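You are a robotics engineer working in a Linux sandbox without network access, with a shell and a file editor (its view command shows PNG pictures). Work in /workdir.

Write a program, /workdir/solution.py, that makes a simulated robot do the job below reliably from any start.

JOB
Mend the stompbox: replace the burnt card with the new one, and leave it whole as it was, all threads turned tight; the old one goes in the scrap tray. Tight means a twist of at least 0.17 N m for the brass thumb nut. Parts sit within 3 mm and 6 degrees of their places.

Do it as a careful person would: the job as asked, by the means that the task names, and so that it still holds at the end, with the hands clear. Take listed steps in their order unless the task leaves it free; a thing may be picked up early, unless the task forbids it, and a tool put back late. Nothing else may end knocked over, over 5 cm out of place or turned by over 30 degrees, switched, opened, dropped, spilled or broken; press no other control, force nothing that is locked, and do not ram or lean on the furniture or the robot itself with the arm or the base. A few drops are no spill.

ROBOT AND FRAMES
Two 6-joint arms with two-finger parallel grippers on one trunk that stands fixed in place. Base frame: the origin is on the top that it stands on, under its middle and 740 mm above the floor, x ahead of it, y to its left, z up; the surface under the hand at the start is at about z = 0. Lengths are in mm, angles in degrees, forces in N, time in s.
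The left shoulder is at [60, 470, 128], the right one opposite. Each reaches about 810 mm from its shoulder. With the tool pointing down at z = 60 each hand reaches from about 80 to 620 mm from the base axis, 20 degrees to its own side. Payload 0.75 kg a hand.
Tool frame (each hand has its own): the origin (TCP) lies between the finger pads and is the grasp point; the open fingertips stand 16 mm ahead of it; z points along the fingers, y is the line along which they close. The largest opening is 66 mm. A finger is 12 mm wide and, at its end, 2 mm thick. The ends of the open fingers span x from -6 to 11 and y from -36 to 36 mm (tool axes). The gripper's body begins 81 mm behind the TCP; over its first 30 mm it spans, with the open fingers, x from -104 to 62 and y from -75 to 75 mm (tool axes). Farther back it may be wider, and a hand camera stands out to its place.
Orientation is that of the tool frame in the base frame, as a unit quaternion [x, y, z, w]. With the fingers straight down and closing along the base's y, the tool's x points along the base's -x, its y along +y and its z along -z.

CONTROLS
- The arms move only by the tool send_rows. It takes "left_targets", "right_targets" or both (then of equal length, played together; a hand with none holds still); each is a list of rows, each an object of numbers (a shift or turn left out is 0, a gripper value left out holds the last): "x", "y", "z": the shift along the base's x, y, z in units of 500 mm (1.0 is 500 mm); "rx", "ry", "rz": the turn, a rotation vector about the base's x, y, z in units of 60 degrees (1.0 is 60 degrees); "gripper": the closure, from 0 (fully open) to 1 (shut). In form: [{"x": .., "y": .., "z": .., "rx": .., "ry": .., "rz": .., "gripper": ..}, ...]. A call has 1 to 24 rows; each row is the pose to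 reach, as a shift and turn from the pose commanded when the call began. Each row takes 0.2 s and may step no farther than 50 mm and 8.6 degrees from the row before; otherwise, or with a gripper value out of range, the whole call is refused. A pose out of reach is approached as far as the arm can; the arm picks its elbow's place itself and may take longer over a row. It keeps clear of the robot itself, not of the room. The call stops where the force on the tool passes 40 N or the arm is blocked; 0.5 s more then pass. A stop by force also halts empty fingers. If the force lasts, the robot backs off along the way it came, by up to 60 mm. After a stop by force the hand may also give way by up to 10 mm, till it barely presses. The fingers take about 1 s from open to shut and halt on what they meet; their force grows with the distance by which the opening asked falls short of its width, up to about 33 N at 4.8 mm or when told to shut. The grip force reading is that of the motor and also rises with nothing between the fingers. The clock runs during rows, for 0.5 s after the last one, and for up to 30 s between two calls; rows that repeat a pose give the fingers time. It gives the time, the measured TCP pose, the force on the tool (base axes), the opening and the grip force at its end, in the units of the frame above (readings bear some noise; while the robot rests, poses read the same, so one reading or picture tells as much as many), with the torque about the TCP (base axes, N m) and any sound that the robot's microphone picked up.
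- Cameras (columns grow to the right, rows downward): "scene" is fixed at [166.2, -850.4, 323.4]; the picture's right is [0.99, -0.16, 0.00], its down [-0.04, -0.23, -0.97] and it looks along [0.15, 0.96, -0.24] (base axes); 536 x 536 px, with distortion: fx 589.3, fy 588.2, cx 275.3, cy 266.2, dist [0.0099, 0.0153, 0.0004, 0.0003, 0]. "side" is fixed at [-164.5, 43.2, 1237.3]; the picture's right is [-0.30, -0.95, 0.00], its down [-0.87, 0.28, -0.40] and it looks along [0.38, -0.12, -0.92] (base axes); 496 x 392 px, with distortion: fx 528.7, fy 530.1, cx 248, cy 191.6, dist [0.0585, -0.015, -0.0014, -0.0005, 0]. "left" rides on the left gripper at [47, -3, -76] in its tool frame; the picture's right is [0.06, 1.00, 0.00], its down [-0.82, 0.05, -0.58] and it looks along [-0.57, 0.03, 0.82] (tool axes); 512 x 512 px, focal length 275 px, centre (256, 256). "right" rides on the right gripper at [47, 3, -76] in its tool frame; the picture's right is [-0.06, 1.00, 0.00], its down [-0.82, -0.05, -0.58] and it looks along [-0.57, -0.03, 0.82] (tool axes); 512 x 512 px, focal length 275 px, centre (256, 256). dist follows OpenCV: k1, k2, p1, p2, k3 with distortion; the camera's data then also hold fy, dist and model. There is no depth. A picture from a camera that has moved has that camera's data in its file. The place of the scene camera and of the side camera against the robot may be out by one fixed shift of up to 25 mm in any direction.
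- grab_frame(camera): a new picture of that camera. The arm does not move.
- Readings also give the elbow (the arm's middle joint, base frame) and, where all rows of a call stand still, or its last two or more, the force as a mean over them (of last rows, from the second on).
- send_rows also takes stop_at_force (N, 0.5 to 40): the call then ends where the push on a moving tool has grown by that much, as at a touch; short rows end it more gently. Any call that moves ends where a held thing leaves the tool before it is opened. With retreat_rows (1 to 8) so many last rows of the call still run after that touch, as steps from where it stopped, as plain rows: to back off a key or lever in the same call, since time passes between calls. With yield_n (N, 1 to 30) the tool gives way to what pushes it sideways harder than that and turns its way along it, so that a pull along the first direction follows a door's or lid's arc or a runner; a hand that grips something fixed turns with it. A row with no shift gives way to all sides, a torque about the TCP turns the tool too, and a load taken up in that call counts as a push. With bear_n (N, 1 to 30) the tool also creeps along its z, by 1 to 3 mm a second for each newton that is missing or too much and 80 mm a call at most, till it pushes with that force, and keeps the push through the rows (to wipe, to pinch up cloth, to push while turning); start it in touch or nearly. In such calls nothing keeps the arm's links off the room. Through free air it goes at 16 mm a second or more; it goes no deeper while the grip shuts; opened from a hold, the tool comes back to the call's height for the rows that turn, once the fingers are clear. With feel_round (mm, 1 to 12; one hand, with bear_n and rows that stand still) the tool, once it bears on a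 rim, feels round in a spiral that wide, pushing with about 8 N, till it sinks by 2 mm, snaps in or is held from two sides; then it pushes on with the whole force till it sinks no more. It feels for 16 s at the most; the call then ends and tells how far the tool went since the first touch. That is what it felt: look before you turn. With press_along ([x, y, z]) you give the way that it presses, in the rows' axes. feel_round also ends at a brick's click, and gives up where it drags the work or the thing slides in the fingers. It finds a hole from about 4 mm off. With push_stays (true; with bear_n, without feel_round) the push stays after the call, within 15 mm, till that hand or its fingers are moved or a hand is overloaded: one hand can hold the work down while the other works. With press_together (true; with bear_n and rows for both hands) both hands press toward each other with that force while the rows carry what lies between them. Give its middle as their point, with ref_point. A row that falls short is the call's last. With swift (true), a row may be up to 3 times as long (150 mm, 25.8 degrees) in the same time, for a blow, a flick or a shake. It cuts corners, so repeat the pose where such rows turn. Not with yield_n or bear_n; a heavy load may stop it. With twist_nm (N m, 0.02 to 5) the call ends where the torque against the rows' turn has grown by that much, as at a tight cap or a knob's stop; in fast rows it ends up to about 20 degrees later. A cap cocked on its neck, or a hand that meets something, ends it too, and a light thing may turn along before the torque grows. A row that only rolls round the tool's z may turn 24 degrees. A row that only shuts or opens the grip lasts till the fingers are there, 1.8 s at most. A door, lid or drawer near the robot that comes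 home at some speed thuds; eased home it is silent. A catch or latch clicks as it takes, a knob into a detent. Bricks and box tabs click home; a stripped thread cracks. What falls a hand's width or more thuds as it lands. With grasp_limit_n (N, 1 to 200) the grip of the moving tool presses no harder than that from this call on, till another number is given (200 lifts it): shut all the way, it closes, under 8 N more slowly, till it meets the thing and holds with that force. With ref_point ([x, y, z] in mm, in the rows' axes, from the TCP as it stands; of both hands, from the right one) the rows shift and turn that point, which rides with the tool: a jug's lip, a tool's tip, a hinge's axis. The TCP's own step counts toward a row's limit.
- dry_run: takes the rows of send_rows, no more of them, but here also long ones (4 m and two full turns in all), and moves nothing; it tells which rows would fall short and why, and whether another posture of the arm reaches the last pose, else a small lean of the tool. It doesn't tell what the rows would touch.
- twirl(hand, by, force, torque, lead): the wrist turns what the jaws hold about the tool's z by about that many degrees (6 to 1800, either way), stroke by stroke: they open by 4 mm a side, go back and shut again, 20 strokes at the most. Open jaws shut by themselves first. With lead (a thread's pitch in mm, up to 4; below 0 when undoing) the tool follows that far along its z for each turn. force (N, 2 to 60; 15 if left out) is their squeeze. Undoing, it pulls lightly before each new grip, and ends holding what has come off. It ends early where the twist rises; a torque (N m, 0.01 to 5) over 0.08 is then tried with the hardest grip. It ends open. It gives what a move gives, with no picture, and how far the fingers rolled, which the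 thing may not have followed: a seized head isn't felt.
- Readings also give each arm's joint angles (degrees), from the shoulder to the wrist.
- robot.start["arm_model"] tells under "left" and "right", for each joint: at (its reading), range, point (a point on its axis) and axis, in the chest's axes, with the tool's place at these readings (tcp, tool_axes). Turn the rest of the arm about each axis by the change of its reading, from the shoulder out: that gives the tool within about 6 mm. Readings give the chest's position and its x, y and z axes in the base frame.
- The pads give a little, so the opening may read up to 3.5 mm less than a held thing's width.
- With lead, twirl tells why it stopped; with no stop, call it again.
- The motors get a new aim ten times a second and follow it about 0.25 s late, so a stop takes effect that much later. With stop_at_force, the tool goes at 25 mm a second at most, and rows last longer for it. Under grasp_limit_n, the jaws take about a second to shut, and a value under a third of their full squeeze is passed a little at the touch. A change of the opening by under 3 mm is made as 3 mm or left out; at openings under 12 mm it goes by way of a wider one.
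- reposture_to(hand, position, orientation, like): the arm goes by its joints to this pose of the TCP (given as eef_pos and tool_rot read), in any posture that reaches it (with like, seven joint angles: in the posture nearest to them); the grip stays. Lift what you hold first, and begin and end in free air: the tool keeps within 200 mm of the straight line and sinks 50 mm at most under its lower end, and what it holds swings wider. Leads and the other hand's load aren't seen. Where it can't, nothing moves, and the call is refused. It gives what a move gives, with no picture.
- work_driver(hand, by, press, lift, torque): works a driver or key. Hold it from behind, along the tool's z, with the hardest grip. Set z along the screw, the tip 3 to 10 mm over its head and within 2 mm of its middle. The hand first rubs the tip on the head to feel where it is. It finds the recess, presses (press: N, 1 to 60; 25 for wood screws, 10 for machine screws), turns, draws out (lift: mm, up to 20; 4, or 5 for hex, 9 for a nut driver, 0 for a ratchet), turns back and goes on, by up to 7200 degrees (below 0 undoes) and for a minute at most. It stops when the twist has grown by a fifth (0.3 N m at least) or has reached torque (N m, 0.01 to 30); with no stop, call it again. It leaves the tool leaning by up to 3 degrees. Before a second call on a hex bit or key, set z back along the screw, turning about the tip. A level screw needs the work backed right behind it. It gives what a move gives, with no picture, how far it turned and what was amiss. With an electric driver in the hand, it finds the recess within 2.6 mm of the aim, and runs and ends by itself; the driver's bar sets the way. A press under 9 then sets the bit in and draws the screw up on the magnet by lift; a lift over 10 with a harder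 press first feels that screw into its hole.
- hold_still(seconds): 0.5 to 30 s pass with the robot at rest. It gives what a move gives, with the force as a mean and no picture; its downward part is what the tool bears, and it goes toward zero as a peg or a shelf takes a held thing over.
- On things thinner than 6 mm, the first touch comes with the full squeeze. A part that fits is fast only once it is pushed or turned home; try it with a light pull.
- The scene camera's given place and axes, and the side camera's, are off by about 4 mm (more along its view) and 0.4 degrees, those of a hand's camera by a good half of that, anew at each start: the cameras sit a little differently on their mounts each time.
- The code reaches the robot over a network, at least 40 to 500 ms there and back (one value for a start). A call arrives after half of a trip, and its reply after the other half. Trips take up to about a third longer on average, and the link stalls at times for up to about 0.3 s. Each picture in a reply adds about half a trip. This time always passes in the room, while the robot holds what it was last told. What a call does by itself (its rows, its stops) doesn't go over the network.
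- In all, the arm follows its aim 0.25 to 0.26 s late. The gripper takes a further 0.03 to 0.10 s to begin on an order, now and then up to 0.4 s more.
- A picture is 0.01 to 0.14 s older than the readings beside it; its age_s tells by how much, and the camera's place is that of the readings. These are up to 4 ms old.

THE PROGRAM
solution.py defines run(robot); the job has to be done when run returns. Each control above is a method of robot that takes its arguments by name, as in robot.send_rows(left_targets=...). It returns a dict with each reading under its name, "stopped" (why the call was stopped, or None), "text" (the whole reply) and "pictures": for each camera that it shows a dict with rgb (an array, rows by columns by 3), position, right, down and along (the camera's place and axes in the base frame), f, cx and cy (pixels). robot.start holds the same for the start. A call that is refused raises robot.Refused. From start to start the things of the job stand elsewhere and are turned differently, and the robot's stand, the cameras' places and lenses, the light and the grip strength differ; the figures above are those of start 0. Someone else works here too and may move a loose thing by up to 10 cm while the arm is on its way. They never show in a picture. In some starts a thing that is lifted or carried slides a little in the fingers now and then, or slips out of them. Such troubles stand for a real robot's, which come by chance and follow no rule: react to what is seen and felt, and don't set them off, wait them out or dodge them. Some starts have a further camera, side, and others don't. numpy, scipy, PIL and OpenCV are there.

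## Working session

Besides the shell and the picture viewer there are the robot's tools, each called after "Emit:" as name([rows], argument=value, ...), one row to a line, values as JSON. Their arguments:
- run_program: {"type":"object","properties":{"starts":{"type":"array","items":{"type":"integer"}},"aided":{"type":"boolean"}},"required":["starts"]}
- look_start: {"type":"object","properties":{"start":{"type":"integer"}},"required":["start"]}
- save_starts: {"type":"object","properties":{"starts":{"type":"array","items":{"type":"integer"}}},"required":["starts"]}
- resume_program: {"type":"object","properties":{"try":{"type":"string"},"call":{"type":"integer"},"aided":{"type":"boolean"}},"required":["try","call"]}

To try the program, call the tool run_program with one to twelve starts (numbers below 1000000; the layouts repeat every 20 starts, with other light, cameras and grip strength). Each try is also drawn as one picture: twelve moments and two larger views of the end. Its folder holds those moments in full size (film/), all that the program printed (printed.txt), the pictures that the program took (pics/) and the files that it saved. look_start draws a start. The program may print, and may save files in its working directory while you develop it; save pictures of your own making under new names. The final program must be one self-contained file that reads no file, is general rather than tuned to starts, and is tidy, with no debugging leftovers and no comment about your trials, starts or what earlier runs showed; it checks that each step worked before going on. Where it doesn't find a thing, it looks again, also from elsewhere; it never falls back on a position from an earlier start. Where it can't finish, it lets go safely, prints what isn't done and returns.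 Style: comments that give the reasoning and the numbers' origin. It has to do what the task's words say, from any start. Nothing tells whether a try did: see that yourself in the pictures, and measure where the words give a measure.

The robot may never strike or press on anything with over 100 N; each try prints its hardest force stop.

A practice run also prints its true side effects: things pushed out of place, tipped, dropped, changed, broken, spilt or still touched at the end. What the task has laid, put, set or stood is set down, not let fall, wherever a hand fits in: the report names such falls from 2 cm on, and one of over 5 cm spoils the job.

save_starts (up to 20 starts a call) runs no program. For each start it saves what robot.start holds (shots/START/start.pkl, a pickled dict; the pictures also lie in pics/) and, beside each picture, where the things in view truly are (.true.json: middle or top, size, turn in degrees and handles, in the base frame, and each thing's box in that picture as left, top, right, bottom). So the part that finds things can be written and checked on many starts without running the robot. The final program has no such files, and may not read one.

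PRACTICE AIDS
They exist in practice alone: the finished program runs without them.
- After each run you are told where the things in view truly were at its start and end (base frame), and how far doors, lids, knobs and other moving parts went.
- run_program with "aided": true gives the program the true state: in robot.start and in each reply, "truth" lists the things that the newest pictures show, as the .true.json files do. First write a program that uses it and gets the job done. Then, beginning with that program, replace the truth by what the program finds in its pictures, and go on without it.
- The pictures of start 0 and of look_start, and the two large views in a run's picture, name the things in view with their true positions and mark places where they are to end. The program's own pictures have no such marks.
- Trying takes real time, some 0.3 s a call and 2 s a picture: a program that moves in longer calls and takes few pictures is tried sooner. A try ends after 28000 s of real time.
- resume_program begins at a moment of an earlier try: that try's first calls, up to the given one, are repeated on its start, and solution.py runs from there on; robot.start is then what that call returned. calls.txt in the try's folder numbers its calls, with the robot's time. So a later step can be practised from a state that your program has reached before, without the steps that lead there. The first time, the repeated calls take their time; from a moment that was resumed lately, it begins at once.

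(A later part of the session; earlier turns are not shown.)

```bash
cd /workdir && cat src/d_hand.py
```

```text
# ---------------------------------------------------------------- a hand that sees

class Hand(Arm):
    """An arm with its camera. Poses here are the read ones, righted by the lean that level things show."""

    def __init__(self, robot, side):
        super().__init__(robot, side)
        self.outward = np.sign(self.shoulder[1])
        view = View(robot.start['pictures'][side])
        self.given = self.mount = inv(self.home) @ view.read
        self.mount_worth = 1.0
        self.calibrate(view)
        self.lean, self.view = np.zeros(3), view
        self.part, self.grip, self.grip_width = None, np.eye(4), 0.0

    def calibrate(self, view):
        """Find where the camera truly sits against the fingers, if this picture shows them better than any before.

        The dark openings in the fingers have edges too, so the fit with the plainest step in brightness wins.
        """
        shape, view.front = fingers(self.width), []
        for shift in product((-3, 0, 3), (-3, 0, 3), (-5, 0, 5)):
            fit = view.fit(shape, inv(pose(shift) @ self.given), (3, 3, 3, 0.3, 0.3, 0.3), (10, 6, 4, 2), self.given[:3, 3])
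            if fit.count > 50:
                points, normal, _ = view.outline(shape, fit.T, (), 2)
                at = view.pixels(apply(fit.T, points))[None]
                step = (view.sample(at + 1.5 * normal) - view.sample(at - 1.5 * normal)).mean(axis=2)
                worth = fit.share + np.clip((step - 15) / 40, 0, 1).mean()
                if worth > self.mount_worth:
                    self.mount, self.mount_worth = inv(fit.T), worth
        view.front = [(shape, inv(self.mount))]
        say(self.side, 'mount', self.mount[:3, 3] - self.given[:3, 3], '%.2f' % self.mount_worth)  #D

    def swing(self, T):
        """The turn of the arm's plane; the lean comes from the joints, so it turns with that."""
        out = T[:2, 3] - self.shoulder[:2]
        return pose(yaw=np.degrees(np.arctan2(out[1], out[0])))[:3, :3]

    def tool(self, read=None):
        read = self.read if read is None else read
        return turned(read, self.swing(read) @ self.lean)

    def reading(self, T):
        return turned(T, -self.swing(T) @ self.lean)

    def reachable(self, T, margin=8.0):
        """The pose, tipped outward about the held part (or the TCP) as far as it takes to reach it."""
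        about, axis = (T @ self.grip)[:3, 3], -self.swing(T)[:, 1]
        for _ in range(80):
            if self.spare(self.reading(T)) >= margin:
                break
            T = pose(about, turn=0.5 * axis) @ pose(-about) @ T
        return T

    # ------------------------------------------------------------ moving

    def go(self, T, within=None, step=30.0, opening=None):
        """Move there, again if need be till the readings are within so many mm."""
        T = self.reachable(T)
        for attempt in range(4):
            done = self.move(self.reading(T), step, None if attempt else opening, learn=not attempt)
            self.check_grip()
            miss = between(self.tool(), T)
            if not done or within is None or max(norm(miss[:2]), abs(miss[2]) / 2, norm(miss[3:]) / 1.5) < within:
                break
        # Friction leaves the tool up to 6 mm off after one move; after several, 3 mm, or 5 with the arm stretched.
        if not done or -miss[2] > (9 if within is None else 3.5 + self.bend(2.0)):
            self.relax()
            raise Setback(f'the {self.side} hand met something on its way')

    def relax(self):
        self.move(self.read, learn=False)

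    def travel(self, T, opening=None, top=64):
        """Go there by way of a height that clears everything; as a rule the nuts, at 64 mm, stand highest."""
        def lifted(T):
            lowest = T[2, 3] - 16 if self.part is None else apply(T @ self.grip, self.part.bounds)[:, 2].min()
            return raised(T, max(0, top + 18 - lowest))

        if between(self.tool(), lifted(self.tool()))[2] > 5:
            self.go(lifted(self.tool()), step=15)
        self.go(lifted(T), opening=opening)
        if between(self.tool(), T)[2] < -8:
            self.go(T, step=20)

    # ------------------------------------------------------------ looking

    def look(self, behind=None):
        """A new picture. A held part is fitted anew, as it may have slid; behind is the thing that it hides."""
        picture = self.robot.grab_frame(camera=self.side)['pictures'][self.side]
        self.view = view = View(picture)
        self.read = view.read @ inv(self.given)
        self.joints = self.solve(self.read, self.joints)
        view.front = [(fingers(self.width), inv(self.mount))]
        keep(self, picture)  #D
        if self.part is not None:
            others = [] if behind is None else [(behind.shape, self.in_view(behind))]
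            # All that shows of a nut is an arc of its top, which doesn't tell how deep it sits.
            T, depth = inv(self.mount) @ self.grip, 1.0 if self.part.period else 0.05
            fit = self.part.fit(view, T, (4, 3, 2), (1.5, 1.5, 1.5 * depth, 2, 2, 2), others)
            if fit.share < 0.75:
                tries = [self.part.fit(view, T @ pose((x, 0, z * depth)), (12, 8, 5, 3, 2), (5, 5, 5 * depth, 6, 10, 6), others)
                         for x in (-4, 0, 4) for z in (-4, 0)]
                fit = max([fit, *tries], key=lambda other: other.share + 0.1 * (other is fit))
            drawn(self.part, fit, T, self.mount)  #D
            if fit.share > 0.45:
                self.grip = self.mount @ fit.T
            view.front.append((self.part.shape, inv(self.mount) @ self.grip))
        return view

    def in_view(self, thing):
        return inv(self.tool() @ self.mount) @ thing.pose

    def sight(self, thing, radius=30, view=None):
        """Look for the thing, standing level within radius of where it was, and tell whether it is there."""
        view = view or self.look(thing)
        fit = thing.find(view, self.in_view(thing), radius)
        T = fit and self.tool() @ self.mount @ fit.T
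        if fit is None or norm(righting(T)) > 10 or abs(T[2, 3] - thing.pose[2, 3]) > 25:
            say('  #%d NOT FOUND' % (len(LOG) - 1), thing.name, radius, fit and (T[:3, 3], righting(T)))  #D
            return False
        self.adopt(thing, fit)
        return True

    def track(self, thing):
        """Look at the thing again, trusting the last sighting the more the less the hand has moved since.

        From close by, or past a held part, too few edges show to tell its distance and tilt afresh.
        """
        hand, tool, lean, spread = thing.sighting
        if hand is not self:
            return self.sight(thing)
        self.lean = lean.copy()
        view, way = self.look(thing), between(tool, self.tool())
        drift = np.array([1, 1, 0.3, 0.15, 0.15, 0.4]) * (1 + (norm(way[:3]) + 2 * norm(way[3:])) / 60)
        fit = thing.fit(view, self.in_view(thing), (8, 5, 3, 2), np.hypot(spread, drift))
        if fit.share < 0.45 or fit.count < 30:
            say('  #%d LOST TRACK' % (len(LOG) - 1), thing.name, '%.2f' % fit.share, fit.count); LOG[-1]['fits'].append((thing.name, fit.T, fit.share, getattr(fit, 'dbg', None), None))  #D
            return self.sight(thing, view=view)
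        self.adopt(thing, fit)
        return True

    def adopt(self, thing, fit):
        """Take the fit as the thing's pose. The thing stands level, so any tilt that it shows is the hand's lean."""
        drawn(thing, fit, self.in_view(thing), inv(fit.T), self)  #D
        if thing.period:
            self.lean += self.swing(self.read).T @ righting(self.tool() @ self.mount @ fit.T) / (1 + np.sum(fit.spread[3:5] ** 2))
        thing.pose = levelled(self.tool() @ self.mount @ fit.T, thing.pivot)
        thing.sighting = self, self.tool(), self.lean.copy(), fit.spread

    def offset(self, thing, goal):
        """How far the held part (or the tool) is from the goal, a pose in the thing's frame."""
        return between(goal, inv(thing.pose) @ self.tool() @ self.grip)

    def align(self, thing, goal, within):
        """Move and look in turn till the held part (or the tool) is within so many mm of the goal."""
        for _ in range(5):
            self.go(thing.pose @ goal @ inv(self.grip), within=0.7 * within, step=10)
            if not self.track(thing):
                raise Setback(f'the {thing.name} was lost from sight')
            miss = between(self.tool() @ self.grip, self.reachable(thing.pose @ goal @ inv(self.grip)) @ self.grip)
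            say('   align', miss)  #D
            if max(norm(miss[:2]), abs(miss[2]) / 2, norm(miss[3:5]) / 2.5, abs(miss[5]) / 1.5) < within:
                return
        if norm(miss[:2]) > 3 * within:
            raise Setback(f"the hand can't be lined up with the {thing.name}")

    # ------------------------------------------------------------ holding and feeling

    def spans(self, width):
        """Whether the shut fingers are on a thing that wide: the pads give, so the opening reads a little less."""
        return width - 4.5 < self.width < width + 2

    def hold(self, part, width):
        self.set_opening(0)
        say('hold', part.name, self.width)  #D
        if not self.spans(width):
            raise Setback(f"the {part.name} isn't between the fingers")
        self.part, self.grip, self.grip_width = part, inv(self.tool()) @ part.pose, self.width

    def check_grip(self):
        if self.part is not None and self.width < self.grip_width - 5:
            part, part.astray = self.part, True
            self.release(min(self.grip_width + 16, 66))
            raise Setback(f'the {part.name} slipped out of the fingers')

    def release(self, opening):
        if self.part is not None:
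            self.part.pose = self.tool() @ self.grip
        self.part, self.grip = None, np.eye(4)
        self.set_opening(opening)

    def lower(self, depth):
        """Sink by up to depth, and tell whether something was met: then the arm falls behind by what 3 N bend it."""
        goal, behind = self.read.copy(), 1.5 + self.bend(3.0)
        step = np.clip(behind / 2, 1.5, 2.5)
        for _ in range(int(np.ceil((depth + behind) / step))):
            goal = raised(goal, -step)
            done = self.move(goal, learn=False)
            self.check_grip()
            say('   lower', between(goal, self.read)[:3], 'behind %.1f' % behind)  #D
            if not done or self.read[2, 3] - goal[2, 3] > behind:
                return True
        return False

    def seek(self, thing, seat, rim, play):
        """Start the held part in its seat, whose rim is so many mm high. Tells how far it has sunk past the rim.

        The arm is too soft sideways to slide a part about, so it tries one spot after another. The pictures are good
        to about 0.8 mm; each miss makes the spots within play mm of it unlikely, and the likeliest one left comes next.
        """
        def over(spot, height):
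            return thing.pose @ seat @ pose((*spot, height)) @ inv(self.grip)

        # The first touch gives the rim's height as the readings have it. A nut sinks too little to tell whether it
        # is in, so it is put 3.5 mm off: across the arm's plane, as a push makes the tool creep along that plane.
        aside = thing.pose[:3, :3].T @ self.swing(self.read)[:, 1] * (0 if self.part.period else 3.5)
        self.go(over(aside[:2], rim + 6), within=1.0, step=8)
        touched = self.lower(rim + 10)
        felt = self.offset(thing, seat)[2]
        say('   rim felt at %.1f of' % felt, rim, self.offset(thing, seat))  #D
        if touched and self.part.period and felt < rim / 2:
            return rim - felt
        if not touched or abs(felt - rim) > 6:
            raise Setback(f"the {self.part.name} didn't meet its seat at the height that the pictures gave")
        if not self.part.period:
            # The picture fixed the nut's direction from the camera; the touch fixes how far off it is.
            ray = apply(self.grip, self.part.high * [0, 0, 1]) - self.mount[:3, 3]
            self.grip, felt = pose(ray / ray[2] * (felt - rim)) @ self.grip, rim

        spots = np.mgrid[-3:3.1:0.2, -3:3.1:0.2]
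        chance = np.exp(-0.5 * (norm(spots, axis=0) / 0.8) ** 2) + 0.003
        drift = np.zeros(2)
        for _ in range(16):
            self.go(raised(self.tool(), felt + 2.5 - self.offset(thing, seat)[2]))
            spot = spots.reshape(2, -1)[:, cv2.GaussianBlur(chance, (0, 0), play / 0.2).argmax()]
            self.go(over(spot - drift, felt + 2.5), within=1.0, step=10)
            self.move(self.reading(self.reachable(over(spot - drift, felt - 3 - self.bend(1.5)))), step=2, learn=False)
            self.check_grip()
            at = self.offset(thing, seat)
            say('   peck', spot, at)  #D
            if at[2] < felt - 2.2:
                self.lower(rim + 2)
                return felt - self.offset(thing, seat)[2]
            chance *= 1 - 0.8 * (np.abs(spots - at[:2, None, None]).max(axis=0) < play)
            drift, felt = drift + 0.4 * (at[:2] - spot), max(felt, at[2] - 1.5)
        raise Setback(f"the {self.part.name} won't go into its place")
```

```bash
cd /workdir && cat src/e_job.py
```

```text
# ---------------------------------------------------------------- finding, fetching and setting down

# The pads' middle in the tool's frame.
PADS = (4, 0, 9)


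class Bench:
    """The two hands and the things on the bench, with all that doesn't depend on the order of the job."""

    def __init__(self, robot):
        self.robot = robot
        self.hands = [Hand(robot, side) for side in ('left', 'right')]
        self.box = Thing('stompbox', BODY, dict(orange=70, brass=12, black=12, cream=8, burnt=12, table=45))
        self.cover = Thing('cover', COVER, dict(orange=70, black=12, table=45), period=180, grips=COVER_GRIPS)
        self.nuts = [Thing('thumb nut', NUT, dict(brass=30, table=30), period=0, whole=NUT_WHOLE, grips=NUT_GRIPS)
                     for _ in NUT_SEATS]
        self.burnt = Thing('burnt card', BURNT_CARD, dict(burnt=50, singed=10, blue=8, table=40), least=0.55,
                           grips=CARD_GRIPS)
        self.card = Thing('new card', NEW_CARD + BOARD, dict(green=35, wood=40, white=6, yellow=6, table=20),
                          whole=NEW_CARD, grips=CARD_GRIPS)
        self.board = Thing('spares board', BOARD, dict(wood=60, table=40))
        self.tray = Tray('scrap tray', TRAY, {}, period=180)
        self.seats = {self.burnt: SEAT, self.card: SEAT, self.cover: SEAT, **dict(zip(self.nuts, NUT_SEATS))}
        self.fitted = [self.burnt, self.cover, *self.nuts]
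        self.back = 425.0
        self.rebuild()

    def rebuild(self):
        """Give the box the shape that it has now."""
        cards = [part for part in self.fitted if part in (self.burnt, self.card)]
        shown = [part for part in self.fitted if part not in cards or self.cover not in self.fitted]
        inside = GAP if self.cover in shown else [] if cards else SOCKET
        shapes = [placed(NUT_TOP if part in self.nuts else part.shape, self.seats[part]) for part in shown]
        # Put back, the cover sits up to 1.3 mm off its place, so it alone is fitted; the body's edges would disagree.
        body = placed(BODY, np.eye(4), scope=0) if self.card in cards and self.cover in shown else BODY
        self.box.reshape(sum(shapes, body + inside))

    def obstacles(self, but):
        things = [self.box, self.board, self.tray, *self.seats]
        return [thing for thing in things
                if thing is not but and thing not in self.fitted and thing.pose is not None and not thing.astray]

    def relief(self, but, margin):
        return Relief(self.obstacles(but), self.box.pose[2, 3], self.back, margin)

    def nearest(self, T):
        return min(self.hands, key=lambda hand: norm(T[:2, 3] - hand.shoulder[:2]))

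    def keeper(self, part):
        """The hand that will need the part next."""
        return self.nearest(self.tray.pose if part is self.burnt else self.box.pose @ self.seats[part])

    def use(self, hand):
        """Take the other hand out of the way."""
        for other in self.hands:
            rest = pose((200, 330 * other.outward, 200)) @ DOWN
            if other is not hand and norm(between(other.tool(), rest)[:3]) > 20:
                other.travel(rest, opening=66)
        return hand

    # ------------------------------------------------------------ finding

    def survey(self, thing, hands, height=0.0):
        """Search the bench from four places with each hand; each picture spans some 200 by 560 mm."""
        for hand in hands:
            self.use(hand)
            for x, y in ((260, 130), (170, 150), (350, 130), (260, 260)):
                T = pose((x, y * hand.outward, 250)) @ DOWN
                if norm(between(hand.tool(), T)) > 15:
                    hand.travel(T)
                thing.pose = pose((x + 20, 120 * hand.outward, height))
                view = hand.look()
                hand.calibrate(view)
                if hand.sight(thing, 230, view):
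                    return
        thing.pose = None
        raise Setback(f'the {thing.name} is nowhere in sight')

    def find_things(self):
        left, right = self.hands
        self.survey(self.box, [left, right])
        # The leaflet's foot is at least this far behind the box's middle.
        self.back = max(self.back, self.box.pose[0, 3] + 124)
        self.survey(self.card, [left, right], 9)
        self.board.pose = self.card.pose
        self.survey(self.tray, [right, left])

    def look_round(self, hand, thing):
        """Find a thing that isn't where it was from higher up, and tell whether it is in sight."""
        x, y = thing.pose[:2, 3]
        for ahead in (0, -90, 90):
            hand.travel(pose((np.clip(x + ahead, 190, 400), y, 230)) @ DOWN)
            if hand.sight(thing, 150):
                return True
        return False

    def approach(self, hand, thing, goal, opening=None):
        """Bring the held part (or the tool) over the goal, a pose in the thing's frame, and sight the thing.

        From 130 mm up all of it shows. If it has been moved, the step has to be planned anew.
        """
        planned, loose = thing.pose, thing in self.seats
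        for _ in range(3):
            above = thing.pose @ goal @ inv(hand.grip)
            hand.travel(raised(above, 130 - above[2, 3]), opening)
            if not (hand.sight(thing, 45) or not loose and self.look_round(hand, thing)):
                break
            if norm(between(planned, thing.pose)[[0, 1, 5]]) > 45:
                thing.astray = loose
                raise Setback(f'the {thing.name} has been moved')
            if norm(hand.offset(thing, goal)[[0, 1, 5]]) < 30 and hand.tool()[2, 3] < 150:
                return
        thing.astray = loose
        raise Setback(f"the {thing.name} can't be made out where it was")

    def reach_for(self, hand, thing, goal, opening):
        """Come down on the goal in stages, looking at each; the last one leaves 5 mm and more round the fingers."""
        self.approach(hand, thing, goal, opening)
        hand.align(thing, raised(goal, 42), 3.0)
        hand.align(thing, raised(goal, 18), 1.5)
        hand.go(thing.pose @ goal, within=1.0, step=8)

    # ------------------------------------------------------------ planning

    def plan_grip(self, tools, poses):
        """The hand, and that one of these tool poses on a part, with which the part is best reached at all its poses."""
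        def cost(option):
            hand, (rank, tool) = option
            wanted = [hand.reading(raised(T @ tool, up)) for T in poses for up in (0, 70)]
            spare, roll = min(map(hand.spare, wanted)), max(abs(hand.roll_at(T)) for T in wanted)
            return rank + 2 * max(0, 22 - spare) - 0.01 * spare + 0.02 * roll + 3 * max(0, roll - 150)

        best = min(((hand, option) for hand in self.hands for option in tools), key=cost)
        say('grip', best[0].side, best[1][0], 'cost %.0f' % cost(best))  #D
        return self.use(best[0]), best[1][1]

    def across(self, part):
        """Tool poses for the part's usual grip. Tipping the tool about its closing line gains up to 100 mm of reach."""
        return [(abs(pitch), pose(part.grips[0][0], turn=(0, pitch, 0)) @ pose(yaw=yaw) @ DOWN @ pose(np.negative(PADS)))
                for pitch in range(-30, 31, 3) for yaw in (0, 180)]

    def on_nut(self, height):
        """Tool poses along a nut's axis, best with the camera over the box's body, which shows the most edges."""
        return [(abs(yaw - 90) / 10, pose((0, 0, height), yaw) @ DOWN) for yaw in (90, 60, 120)]

    def free_place(self, hand, part, near):
        """A place on the bench for the part, tilted as near is and close to it, with 45 mm of room all round."""
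        x, y = np.meshgrid(np.arange(60, 520, 10), np.arange(-400, 400, 10))
        places = np.c_[x.ravel(), y.ravel(), 0 * x.ravel()]
        # The gripper's body needs 195 mm from the trunk, and an arm works from 195 to 555 mm from its shoulder.
        reach, later = (norm(places[:, :2] - other.shoulder[:2], axis=1) for other in (hand, self.keeper(part)))
        usable = np.min([norm(places, axis=1) - 150, reach - 150, 600 - reach], axis=0)
        cost = norm(places - near[:3, 3], axis=1) + (2 if part.period else 6) * np.maximum(later - 555, 0)
        relief, choices = self.relief(part, 9), []
        for turn in range(-180, 180, 30):
            T = pose(yaw=turn) @ pose(-near[:3, 3]) @ near
            points = places[:, None] + apply(T, part.bounds)
            # The leads lie beyond y = 405.
            room = np.min([thing.gaps(points) for thing in self.obstacles(part)]
                          + [self.back + 10 - points[..., 0], 430 - np.abs(points[..., 1])], axis=(0, 2))
            worth = 20 * np.minimum(np.minimum(room, usable), 45) - cost - 0.5 * abs(turn)
            T = raised(T, -points[0, :, 2].min())
            if hand.part:
                body = apply(raised(T, relief.floor) @ inv(hand.grip), hand_points(66)[::3])
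                worth += 20 * np.minimum(relief.room(places[:, None] + body) + 5, 0)
            choices += [(worth[k], pose(places[k]) @ T) for k in np.argsort(-worth)[:40:4]]
        for worth, place in sorted(choices, key=lambda choice: -choice[0]):
            if not hand.part or hand.can(hand.reading(hand.reachable(place @ inv(hand.grip), 9))):
                say('free place', part.name, place[:2, 3], '%.0f' % yaw_of(place), 'worth %.0f' % worth, 'in box', apply(inv(self.box.pose), place[:3, 3])[:2])  #D
                return place
        raise Setback(f'there is no room for the {part.name}')

    # ------------------------------------------------------------ carrying

    def carry(self, hand, goal):
        """Take the held part to the goal, 22 to 34 mm over whatever lies beneath, so that it can't fall far."""
        tools = [hand.tool(hand.forward(joints)[0])
                 for joints in hand.path(hand.reading(hand.reachable(goal @ inv(hand.grip))), 10)]
        # Two hands may disagree on a thing's place by 20 mm.
        relief, points = self.relief(hand.part, 20), np.vstack([apply(hand.grip, hand.part.bounds), hand_points(hand.width)])
        heights = np.array([T[2, 3] + 22 - relief.clearance(apply(T, points)) for T in tools])
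        heights = maximum_filter1d(heights[-1] + 12 * np.ceil((heights - heights[-1] - 3) / 12), 3, mode='nearest')
        last = len(tools) - 1
        corners = [(0, heights[0])]
        for k in np.flatnonzero(np.diff(heights)):
            corners += [(k + (heights[k] > heights[k + 1]), height) for height in heights[k:k + 2]]
        say('carry', [(k, int(h)) for k, h in corners], last)  #D
        for k, height in corners + [(last, heights[last])]:
            T = raised(tools[k], height - tools[k][2, 3])
            if norm(between(hand.tool(), T)) > 8:
                hand.go(T, step=20)
        hand.go(goal @ inv(hand.grip), step=10)

    def set_down(self, hand, place):
        """Stand the held part at the place. The readings' height is out by up to 10 mm, so feel for the top."""
        part = hand.part
        self.carry(hand, raised(place, 25))
        hand.look()
        hand.go(raised(place, 13) @ inv(hand.grip), within=2.0, step=8)
        if not hand.lower(28):
            raise Setback(f'the {part.name} met nothing to stand on')
        hand.relax()
        hand.release(min(hand.width + 16, 66))
        part.pose, part.astray = levelled(part.pose), True
        part.reshape(NUT if part in self.nuts else part.whole)
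        hand.go(hand.tool() @ pose((0, 0, -35)), step=10)
        if not hand.sight(part):
            raise Setback(f"the {part.name} doesn't stand where it was set down")
        part.astray = False

    def park(self, hand):
        """Set the held part down close by, as upright as the gripper's room over the bench allows."""
        now, tool = hand.tool() @ hand.grip, hand.tool() @ inv(DOWN)
        turn = righting(turned(tool, righting(now)))
        for tilt in (50, 45, 40, 30, 20, 0):
            near = turned(turned(now, righting(now)), turn * max(0, 1 - tilt / (norm(turn) + 1e-9)))
            if apply(near @ inv(hand.grip), hand_points(hand.width))[:, 2].min() > apply(near, hand.part.bounds)[:, 2].min() - 1:
                break
        say('park tilt', norm(turn), tilt, 'left', norm(righting(near)))  #D
        self.set_down(hand, self.free_place(hand, hand.part, near))

    def take(self, hand, part, width):
        hand.hold(part, width)
        if part.shape is not part.whole and part is self.card:
            self.board.pose = part.pose
        part.astray = False
        part.reshape(NUT_TOP if part in self.nuts else part.whole)
        hand.go(raised(hand.tool(), 20), step=5)

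    def pick(self, hand, part, tool):
        width = part.grips[0][2]
        part.astray = True
        self.reach_for(hand, part, tool, min(width + 16, 66))
        self.take(hand, part, width)

    # ------------------------------------------------------------ a part that has fallen or been moved

    def scan(self, hand, part, T):
        """Look from this pose, and measure anew the other things that show."""
        hand.travel(T, 66)
        view = hand.look()
        free = view.clear()
        for thing in self.obstacles(part):
            at = view.pixels(apply(hand.in_view(thing), thing.pivot))
            if view.within(at, 10) and free[int(at[1]), int(at[0])]:
                hand.sight(thing, 30, view)
        view.pose = hand.tool() @ hand.mount
        return view

    def close_views(self, hand, part, middle):
        """Pictures from three sides, 25 degrees from the vertical; the trunk may be in the way of one."""
        views = []
        for yaw in (70, -70, 0):
            with suppress(Setback):
                T = pose(middle + (0, 0, 50 + max(40, part.size)), yaw) @ pose((-25, 0, 0)) @ DOWN
                views.append(self.scan(hand, part, T))
        return views

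    def sharpen(self, part, stray, views, T):
        """Make the pose exact by the part's edges, if they show. The cover's vents alone tell its top from its sides."""
        if part in self.nuts:
            return levelled(T, stray.middle) if norm(righting(T)) < 25 else T
        rolls, reaches = ((0, 90, 180, 270), (14, 10, 7, 5, 3, 2)) if part.vented else ((0, -10, 10), (6, 4, 3, 2))
        most = 0
        for view, start in product(views, [T @ pose(stray.middle, turn=(roll, 0, 0)) @ pose(-stray.middle) for roll in rolls]):
            others = [(thing.shape, inv(view.pose) @ thing.pose) for thing in self.obstacles(part)]
            fit = part.fit(view, inv(view.pose) @ start, reaches, (6, 6, 6, 12, 12, 8), others)
            if fit.share > 0.7 and fit.share * fit.count > most:
                most, T = fit.share * fit.count, view.pose @ fit.T
        say('   sharpen', most)  #D
        return T

    def find_stray(self, part, stray):
        """Search round where the part was lost, and look closely at whatever is like it. Gives the hand that found it."""
        x, y = part.pose[:2, 3]
        for ahead, aside in ((0, 0), (-90, 70), (90, -70), (-90, -70), (90, 70), (0, 220), (0, -220)):
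            spot = np.array([min(x + ahead, self.back - 30), np.clip(y + aside, -350, 350), 0])
            spot *= max(1, 190 / norm(spot))
            hand = self.use(self.nearest(pose(spot)))
            view = self.scan(hand, part, raised(pose(spot), 200) @ DOWN)
            T, vote = stray.locate([view], self.relief(part, 3), spot, 130)
            say('  #%d coarse' % (len(LOG) - 1), part.name, '%.2f' % vote, apply(T, stray.middle), 'tilt %.0f' % norm(righting(T))); strayed(part, view, T)  #D
            # The part itself gets 0.2 to 0.5.
            if vote > 0.12:
                hand = self.use(self.nearest(T))
                views = self.close_views(hand, part, apply(T, stray.middle))
                if views:
                    T, vote = stray.locate(views, self.relief(part, 3), apply(T, stray.middle), 30, 20000)
                    say('  #%d close' % (len(LOG) - 1), part.name, '%.2f' % vote, apply(T, stray.middle), 'tilt %.0f' % norm(righting(T))); strayed(part, views[-1], T)  #D
                    if vote > 0.15:
                        part.pose = self.sharpen(part, stray, views, T)
                        return hand
        raise Setback(f'the {part.name} is nowhere in sight')

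    def any_grip(self, hand, part):
        """The tool pose on a part that lies anyhow, and its width there, that keeps clearest and rights it best."""
        relief, options = self.relief(part, 3), []
        for rank, (point, closing, width) in enumerate(part.grips):
            frame = pose(point)
            frame[:3, :3] = np.roll(np.linalg.svd([closing])[2], 1, axis=0).T
            frame[:3, 0] = np.cross(frame[:3, 1], frame[:3, 2])
            points = np.vstack([hand_points(width + 5), hand_points(min(width + 14, 66))])
            for pitch, yaw in product(range(0, 360, 10), (0, 180)):
                tool = frame @ pose(turn=(0, pitch, 0)) @ pose(yaw=yaw) @ pose(np.negative(PADS))
                T = part.pose @ tool
                tilt, against = (np.degrees(np.arccos(np.clip(-M[2, 2], -1, 1))) for M in (T, tool))
                if tilt > 51 or any(np.any(np.all(apply(tool, points) @ solid.normals.T < solid.offsets + 1.3, axis=1))
                                    for solid in part.whole):
                    continue
                clear = min(relief.room(apply(T, points - (0, 0, back))) for back in (0, 15, 30, 45))
                cost = 2 * max(0, against - 45) + 0.4 * (tilt + against) + 8 * max(0, 4 - clear) + 3 * rank * bool(part.period)
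                options.append((cost + 0.03 * abs(hand.roll_at(T)), clear, tool, width))
        for cost, clear, tool, width in sorted(options, key=lambda option: option[0]):
            if clear > -6 and all(hand.can(hand.reading(part.pose @ tool @ pose((0, 0, -back)))) for back in (0, 45)):
                say('any grip cost %.0f clear %.0f' % (cost, clear), width, 'tilt', norm(righting(part.pose @ tool @ DOWN)), norm(righting(tool @ DOWN)))  #D
                return tool, width
        raise Setback(f"the fingers can't get at the {part.name}")

    def in_tray(self, part):
        return self.tray.gaps(apply(part.pose, part.bounds)).max() < 0

    def rescue(self, part):
        """Find the part, and see that it stands upright on the bench, in the clear and within reach."""
        part.reshape(NUT if part in self.nuts else part.whole)
        stray = Stray(part.whole)
        hand = self.find_stray(part, stray)
        room = min(thing.gaps(apply(part.pose, part.bounds)).min() for thing in self.obstacles(part))
        reach = norm(part.pose[:2, 3] - self.keeper(part).shoulder[:2])
        say('  stray at', part.pose[:3, 3], 'tilt %.0f room %.0f reach %.0f' % (norm(righting(part.pose)), room, reach)); rep(hand, '  truth', (part.name, 'brass ' + part.name))  #D
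        if part is self.burnt and self.in_tray(part) or (
                norm(righting(part.pose)) < 6 and room > 25 and 195 < reach < 570 and hand.sight(part)):
            part.astray = False
            return
        tool, width = self.any_grip(hand, part)
        # Tilting the tool shifts it by up to 6 mm against its readings, so the part is measured once more from close by.
        top = max(64, apply(part.pose, part.bounds)[:, 2].max() + 20)
        hand.travel(part.pose @ tool @ pose((0, 0, -45)), min(width + 14, 66), top)
        view = hand.look()
        view.pose = hand.tool() @ hand.mount
        T, vote = stray.follow(view, self.relief(part, 3), part.pose)
        say('  #%d follow' % (len(LOG) - 1), '%.2f' % vote, between(part.pose, T)[:3]); strayed(part, view, T)  #D
        if vote < 0.08:
            raise Setback(f"the {part.name} isn't where it was seen")
        part.pose = self.sharpen(part, stray, [view], T)
        strayed(part, view, part.pose)  #D
        for back in (33, 22, 11, 0):
            hand.go(part.pose @ tool @ pose((0, 0, -back)), within=1.5, step=6)
        self.take(hand, part, width)
        hand.look()
        self.park(hand)
```

```bash
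cd /workdir && cat src/e_mend.py src/z_dev.py
```

```text
# ---------------------------------------------------------------- the job

class Job(Bench):
    def take_from_box(self, hand, part):
        part.pose = self.box.pose @ self.seats[part]
        hand.hold(part, part.grips[0][2])
        self.fitted.remove(part)
        self.rebuild()

    def leave_on_box(self, hand, opening):
        self.fitted.append(hand.part)
        self.rebuild()
        hand.relax()
        hand.release(opening)

    # ------------------------------------------------------------ taking apart

    def take_off_nut(self, nut):
        if nut not in self.fitted:
            return
        seat = self.seats[nut]
        hand, tool = self.plan_grip(self.on_nut(24.5), [self.box.pose @ seat])
        self.reach_for(hand, self.box, seat @ tool, 36)
        hand.align(self.box, seat @ tool, 1.1)
        # The thread is 6 turns long, and a stroke makes 300 of the wrist's 350 degrees.
        for stroke in range(8):
            hand.roll(150 - hand.sense * hand.joints[5], opening=36)
            hand.roll(-300, opening=0)
            rep(hand, '   stroke')  #D
            if not hand.spans(25):
                raise Setback("the thumb nut isn't between the fingers")
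        nut.reshape(NUT_TOP)
        self.take_from_box(hand, nut)
        hand.grip = inv(hand.tool()) @ raised(nut.pose, 6)
        start = hand.tool()
        hand.go(raised(start, 12), step=4)
        if hand.tool()[2, 3] < start[2, 3] + 4:
            self.leave_on_box(hand, 36)
            raise Setback('the thumb nut is still on its thread')
        self.park(hand)

    def take_off_cover(self):
        if self.cover not in self.fitted:
            return
        seat = self.box.pose @ SEAT
        place = self.free_place(self.nearest(seat), self.cover, seat)
        hand, tool = self.plan_grip(self.across(self.cover), [seat, place])
        self.reach_for(hand, self.box, SEAT @ tool, 66)
        self.take_from_box(hand, self.cover)
        # The holes leave the studs after 12 mm; the walls then pass the card with 5 mm to spare.
        hand.go(raised(hand.tool(), 15), step=5)
        hand.go(self.box.pose @ raised(SEAT, 60) @ inv(hand.grip), step=10)
        self.set_down(hand, place)

    def pull_card(self, hand):
        """A straight pull would lift the box; rocking the card about its connector frees it at about 20 degrees."""
        start, hinge, hand.heard = hand.tool(), self.box.pose @ pose((0, 33, 12)), ''
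        for angle in (*range(4, 33, 4), 20, 8):
            hand.bear([hand.reading(hinge @ pose(turn=(-angle, 0, 0)) @ inv(hinge) @ start)], -5)
            rep(hand, '   pry %d' % angle)  #D
            if 'pop' in hand.heard:
                hand.go(raised(start, 15), step=5)
                return
            if not hand.spans(17.7):
                break
        self.leave_on_box(hand, 34)
        hand.go(raised(start, 15), step=5)
        raise Setback("the burnt card didn't come out of its socket")

    def is_scrapped(self, hand):
        """Measure the tray, and tell whether the burnt card is in it."""
        hand.travel(pose((*self.tray.pose[:2, 3], 170)) @ DOWN, 66)
        if not (hand.sight(self.tray, 45) or self.look_round(hand, self.tray)):
            raise Setback('the scrap tray is nowhere in sight')
        return self.burnt not in self.fitted and self.in_tray(self.burnt)

    def scrap_card(self):
        card = self.burnt
        source = self.box.pose @ SEAT if card in self.fitted else card.pose
        hand, tool = self.plan_grip(self.across(card), [source, pose(self.tray.pose[:3, 3], yaw_of(source))])
        # The held card would hide the tray, so that is measured first.
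        if self.is_scrapped(hand):
            return
        if card in self.fitted:
            self.reach_for(hand, self.box, SEAT @ tool, 34)
            self.take_from_box(hand, card)
            self.pull_card(hand)
        else:
            self.pick(hand, card, tool)
        places = [self.tray.pose @ pose((0, 0, 4), yaw) for yaw in (0, 180)]
        self.set_down(hand, min(places, key=lambda T: abs(wrap(yaw_of(T) - yaw_of(source))) + abs(hand.roll_at(T @ tool))))
        if not self.is_scrapped(hand):
            raise Setback("the burnt card isn't inside the tray")

    # ------------------------------------------------------------ putting together

    def insert(self, part, tools, hover, rim, play):
        """Fetch the part and start it in its seat. Gives the hand, and how far the part has sunk past the rim.

        A held part hides most of the box, so the empty hand measures the box first, from the very same pose.
        """
        seat = self.seats[part]
        hand, tool = self.plan_grip(tools, [self.box.pose @ seat] + [part.pose] * bool(part.period))
        self.approach(hand, self.box, seat @ tool, 66)
        hand.align(self.box, raised(seat @ tool, hover), 3.0)
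        if part in self.nuts:
            box = hand.in_view(self.box)
            stud = hand.view.fit(STUD, box @ seat, (1, 1, 0.01, 0.01, 0.01, 0.01), (4, 3, 2), (0, 0, 0), [(COVER, box @ SEAT)])
            say('   stud', stud.share, stud.count, (inv(box @ seat) @ stud.T)[:2, 3])  #D
            seat = inv(box) @ stud.T if stud.share > 0.6 else seat
            turns = [pose(part.pose[:3, 3], yaw_of(self.box.pose) + yaw) for yaw in (0, 60, -60)]
            part.pose = next(T for T in turns if abs(hand.roll_at(T @ tool)) < 150)
        self.pick(hand, part, tool)
        hand.look()
        self.carry(hand, self.box.pose @ raised(seat, hover))
        try:
            hand.align(self.box, raised(seat, hover), 2.0)
        except Setback:
            if hand.part:
                self.look_round(hand, self.box)
            raise
        hand.heard = ''
        return hand, hand.seek(self.box, seat, rim, play)

    def fit_card(self):
        hand, sunk = self.insert(self.card, self.across(self.card), hover=50, rim=7, play=0.6)
        say('sunk %.1f' % sunk)  #D
        for force in range(8, 33, 4):
            if 'snap' not in hand.heard:
                hand.check_grip()
                hand.bear([hand.read], force)
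                rep(hand, '   bear %d' % force); say('   offset', hand.offset(self.box, SEAT))  #D
        if 'snap' not in hand.heard:
            raise Setback("the new card didn't snap into its socket")
        self.leave_on_box(hand, 34)

    def fit_cover(self):
        self.take_off_cover()
        hand, sunk = self.insert(self.cover, self.across(self.cover), hover=58, rim=12, play=1.0)
        say('sunk %.1f' % sunk)  #D
        if sunk < 9.5:
            raise Setback("the cover didn't go all the way down")
        self.leave_on_box(hand, 66)

    def fit_nut(self, nut):
        self.take_off_nut(nut)
        hand, sunk = self.insert(nut, self.on_nut(20), hover=30, rim=10, play=0.6)
        # The nut may have slid in the fingers, but the strokes have to turn about its axis.
        on_axis = hand.grip @ pose((0, 0, 20), yaw_of(inv(hand.grip) @ DOWN)) @ DOWN
        say('sunk %.1f' % sunk, 'off axis', between(np.eye(4), on_axis))  #D
        self.leave_on_box(hand, 36)
        if norm(between(np.eye(4), on_axis)[[0, 1, 3, 4]]) > 2:
            hand.go(hand.tool() @ on_axis, within=1.0)
        # Seven strokes stop 60 degrees short of the thread's end. A stop at speed would come 20 degrees late.
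        for stroke in range(7):
            hand.roll(-150 - hand.sense * hand.joints[5], opening=36)
            hand.set_opening(0)
            if not hand.spans(25):
                self.fitted.remove(nut)
                self.rebuild()
                nut.astray = True
                raise Setback("the thumb nut isn't on its stud")
            hand.bear([hand.read], 3)
            free = hand.roll(300, twist_nm=0.15)
            rep(hand, '   stroke', ('brass thumb nut', 'stompbox'))  #D
            if not free and stroke < 5:
                raise Setback('the thumb nut binds before it is down')
        self.tighten(hand)
        hand.set_opening(36)

    def tighten(self, hand):
        """Turn in steps of 3 degrees, each of which adds 0.08 N m once the nut is down.

        Stopping when three readings average 0.24 N m over the wrist's friction leaves about 0.3: well over the
        0.17 asked and under the 0.36 at which the pads slip.
        """
        hand.roll(-150 - hand.sense * hand.joints[5], opening=36)
        friction = []
        for _ in range(9):
            hand.roll(3)
            friction.append(hand.twist())
        for _ in range(4):
            hand.set_opening(0)
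            twists = []
            while hand.sense * hand.joints[5] < 155 and hand.spans(25):
                hand.roll(3)
                twists.append(hand.twist() - np.mean(friction[1:]))
                if sum(twists[-3:]) > 3 * 0.24 or sum(twists[-8:]) > 8 * 0.2:
                    say('tight', np.array(friction), len(twists), np.array(twists[-10:])); rep(hand, 'tight', ('brass thumb nut', 'stompbox'))  #D
                    return
            hand.roll(-300, opening=36)
        raise Setback("the thumb nut doesn't come tight")

    # ------------------------------------------------------------ the whole

    def clear_up(self):
        """After a setback: free the hands, and stand any part that has gone astray on the bench."""
        for hand in self.hands:
            if hand.part is not None:
                hand.go(raised(hand.tool(), 15), step=5)
                self.park(hand)
            elif hand.tool()[2, 3] < 100:
                hand.set_opening(min(hand.width + 14, 66))
        for part in self.seats:
            if part.astray:
                self.rescue(part)

    def attempt(self, step):
        for setbacks in range(8):
            try:
                if setbacks:
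                    self.clear_up()
                step()
                return True
            except (Setback, self.robot.Refused) as why:
                print(f'Setback: {why}.')
                say('SETBACK', why)  #D
        return False

    def run(self):
        first, second = self.nuts
        steps = [('find the box, the new card and the tray', self.find_things),
                 ('take off the first nut', lambda: self.take_off_nut(first)),
                 ('take off the second nut', lambda: self.take_off_nut(second)),
                 ('take off the cover', self.take_off_cover),
                 ('put the burnt card in the tray', self.scrap_card),
                 ('plug in the new card', self.fit_card),
                 ('put the cover back', self.fit_cover),
                 ('tighten the first nut', lambda: self.fit_nut(first)),
                 ('tighten the second nut', lambda: self.fit_nut(second))]
        while steps and self.attempt(steps[0][1]):
            mark(steps[0][0])  #D
            steps.pop(0)
        self.use(None)
        print('Not done: ' + '; '.join(name for name, _ in steps) + '.' if steps else 'The stompbox is mended.')
        experiment(self)  #D


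def run(robot):
    Job(robot).run()


import pickle, os, time, traceback
np.set_printoptions(suppress=True,linewidth=220,precision=2)
LOG=[]; JL=[]; OUT=open('log.txt','w'); ROBOT=[None]
def say(*a): print(ROBOT[0].k-1,*a,file=OUT,flush=True)
def mark(t): say('=====',t,'t=%.0f'%ROBOT[0].t())
def keep(hand,picture):
    LOG.append(dict(tag='%d'%(ROBOT[0].k-1),hand=hand.side,pic=picture,w=hand.width,mount=hand.mount,tool=hand.tool(),fits=[],truth=ROBOT[0].calls[ROBOT[0].k-1][2].get('truth')))
def drawn(thing,fit,prior,frame,hand=None):
    LOG[-1]['fits'].append((thing.name,fit.T,fit.share,getattr(fit,'dbg',None),prior))
    if hand is None: say('  #%d held'%(len(LOG)-1),thing.name,'%.2f'%fit.share,fit.count,'moved',between(frame@prior,frame@fit.T),'at',(frame@fit.T)[:3,3],'sd',fit.spread)
    else:
        W=hand.tool()@hand.mount@fit.T; d=between(np.eye(4),inv(prior)@fit.T)
        say('  #%d %s saw'%(len(LOG)-1,hand.side[0]),thing.name,'%.2f'%fit.share,fit.count,'at',W[:3,3],'%.1f'%yaw_of(W),'moved',d[[0,1,2,5]],'lean',hand.lean[:2],'spare %.0f'%hand.spare(hand.read))
def rep(H,tag,names=()):
    r=H.reply; s=H.side
    say(tag,r['stopped'] or '',H.read[:3,3],'f',r[s+'_ft_force'],'tq %.2f'%(np.array(r[s+'_torque'])@H.read[:3,2]),'w',H.width,r[s+'_finger_force'],'q6 %.1f'%H.joints[5],'lag %.2f'%(H.solve(H.aim,H.joints)-H.joints)[5],{k:v for k,v in r.items() if not k.startswith(('left_','right_','chest','left joints','right joints','stops so')) and k not in('t','text','stopped','truth','pictures')} or '',' '.join('%s %d,%d,%d/%d/%d'%(t['name'][:9],*t['centre'],t['yaw'],t['tilt']) for t in r.get('truth',[]) if t['name'] in names and 'centre' in t))
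class Rec:
    def __init__(self,robot,replay=None,upto=0):
        self.robot=robot; self.Refused=robot.Refused
        self.calls=[('start',{},robot.start)]
        if replay: self.calls=pickle.load(open('/workdir/runs/%s/calls.pkl'%replay,'rb'))[:upto+1]
        self.start=self.calls[0][2]; self.k=1
    def t(self): return max(c[2].get('t',0) for c in self.calls[:self.k])
    def __getattr__(self,name):
        def call(**kw):
            if self.k<len(self.calls):
                n,a,r=self.calls[self.k]; self.k+=1
                assert n==name,(self.k-1,n,name)
                return r
            r=getattr(self.robot,name)(**kw)
            self.calls.append((name,kw,r)); self.k+=1
            if 'heard' in r: say('HEARD',r['heard'])
            return r
        return call
_run=run
def run(robot):
    ROBOT[0]=Rec(robot,*REPLAY); t0=time.process_time()
    try: _run(ROBOT[0])
    except Exception: say(traceback.format_exc()); print(traceback.format_exc()[-600:])
    finally:
        mark('end cpu %.0f'%(time.process_time()-t0))
        pickle.dump(JL,open('jl.pkl','wb')); pickle.dump(LOG,open('log.pkl','wb')); pickle.dump(ROBOT[0].calls,open('calls.pkl','wb'))

# artificial drops: DROP(part, nth hold) -> bool
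STATE=dict(n=0,t=None,rng=None,done=0)
_hold,_send=Hand.hold,Arm.send
def hold(self,part,width):
    _hold(self,part,width); STATE['n']+=1
    if STATE['rng'] is None: STATE['rng']=np.random.default_rng(int(abs(ROBOT[0].start['left_eef_pos'][0]*977+ROBOT[0].start['pictures']['left']['rgb'].mean()*1000))+SEED)
    STATE['t']=STATE['rng'].uniform(0,11) if DROP(part,STATE) else None; STATE['z']=self.read[2,3]; STATE['t0']=None
def send(self,aims,grips=(),**o):
    if STATE['t'] is not None and getattr(self,'part',None) is not None and not grips:
        if STATE['t0'] is None and aims[-1][2,3]>self.aim[2,3]+10: STATE['t0']=ROBOT[0].t()
        if STATE['t0'] is not None and self.read[2,3]>STATE['z']-100:
            k=max(3,int((STATE['t0']+STATE['t']-ROBOT[0].t()-0.3)/0.2))
            if k<len(aims)+2:
                k=min(k,len(aims)-1); STATE['t']=None; STATE['done']+=1
                _send(self,aims[:k+2],{k:min(self.width+10,66)}); say('DROPPED',self.part.name,'from',(self.tool()@self.grip)[:3,3])
                _send(self,[self.aim],{0:0}); self.settle(); return False
    return _send(self,aims,grips,**o)
Hand.hold,Arm.send=hold,send
def strayed(part,view,T): LOG[-1].setdefault('stray',[]).append((part.name,inv(view.pose)@T))
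```

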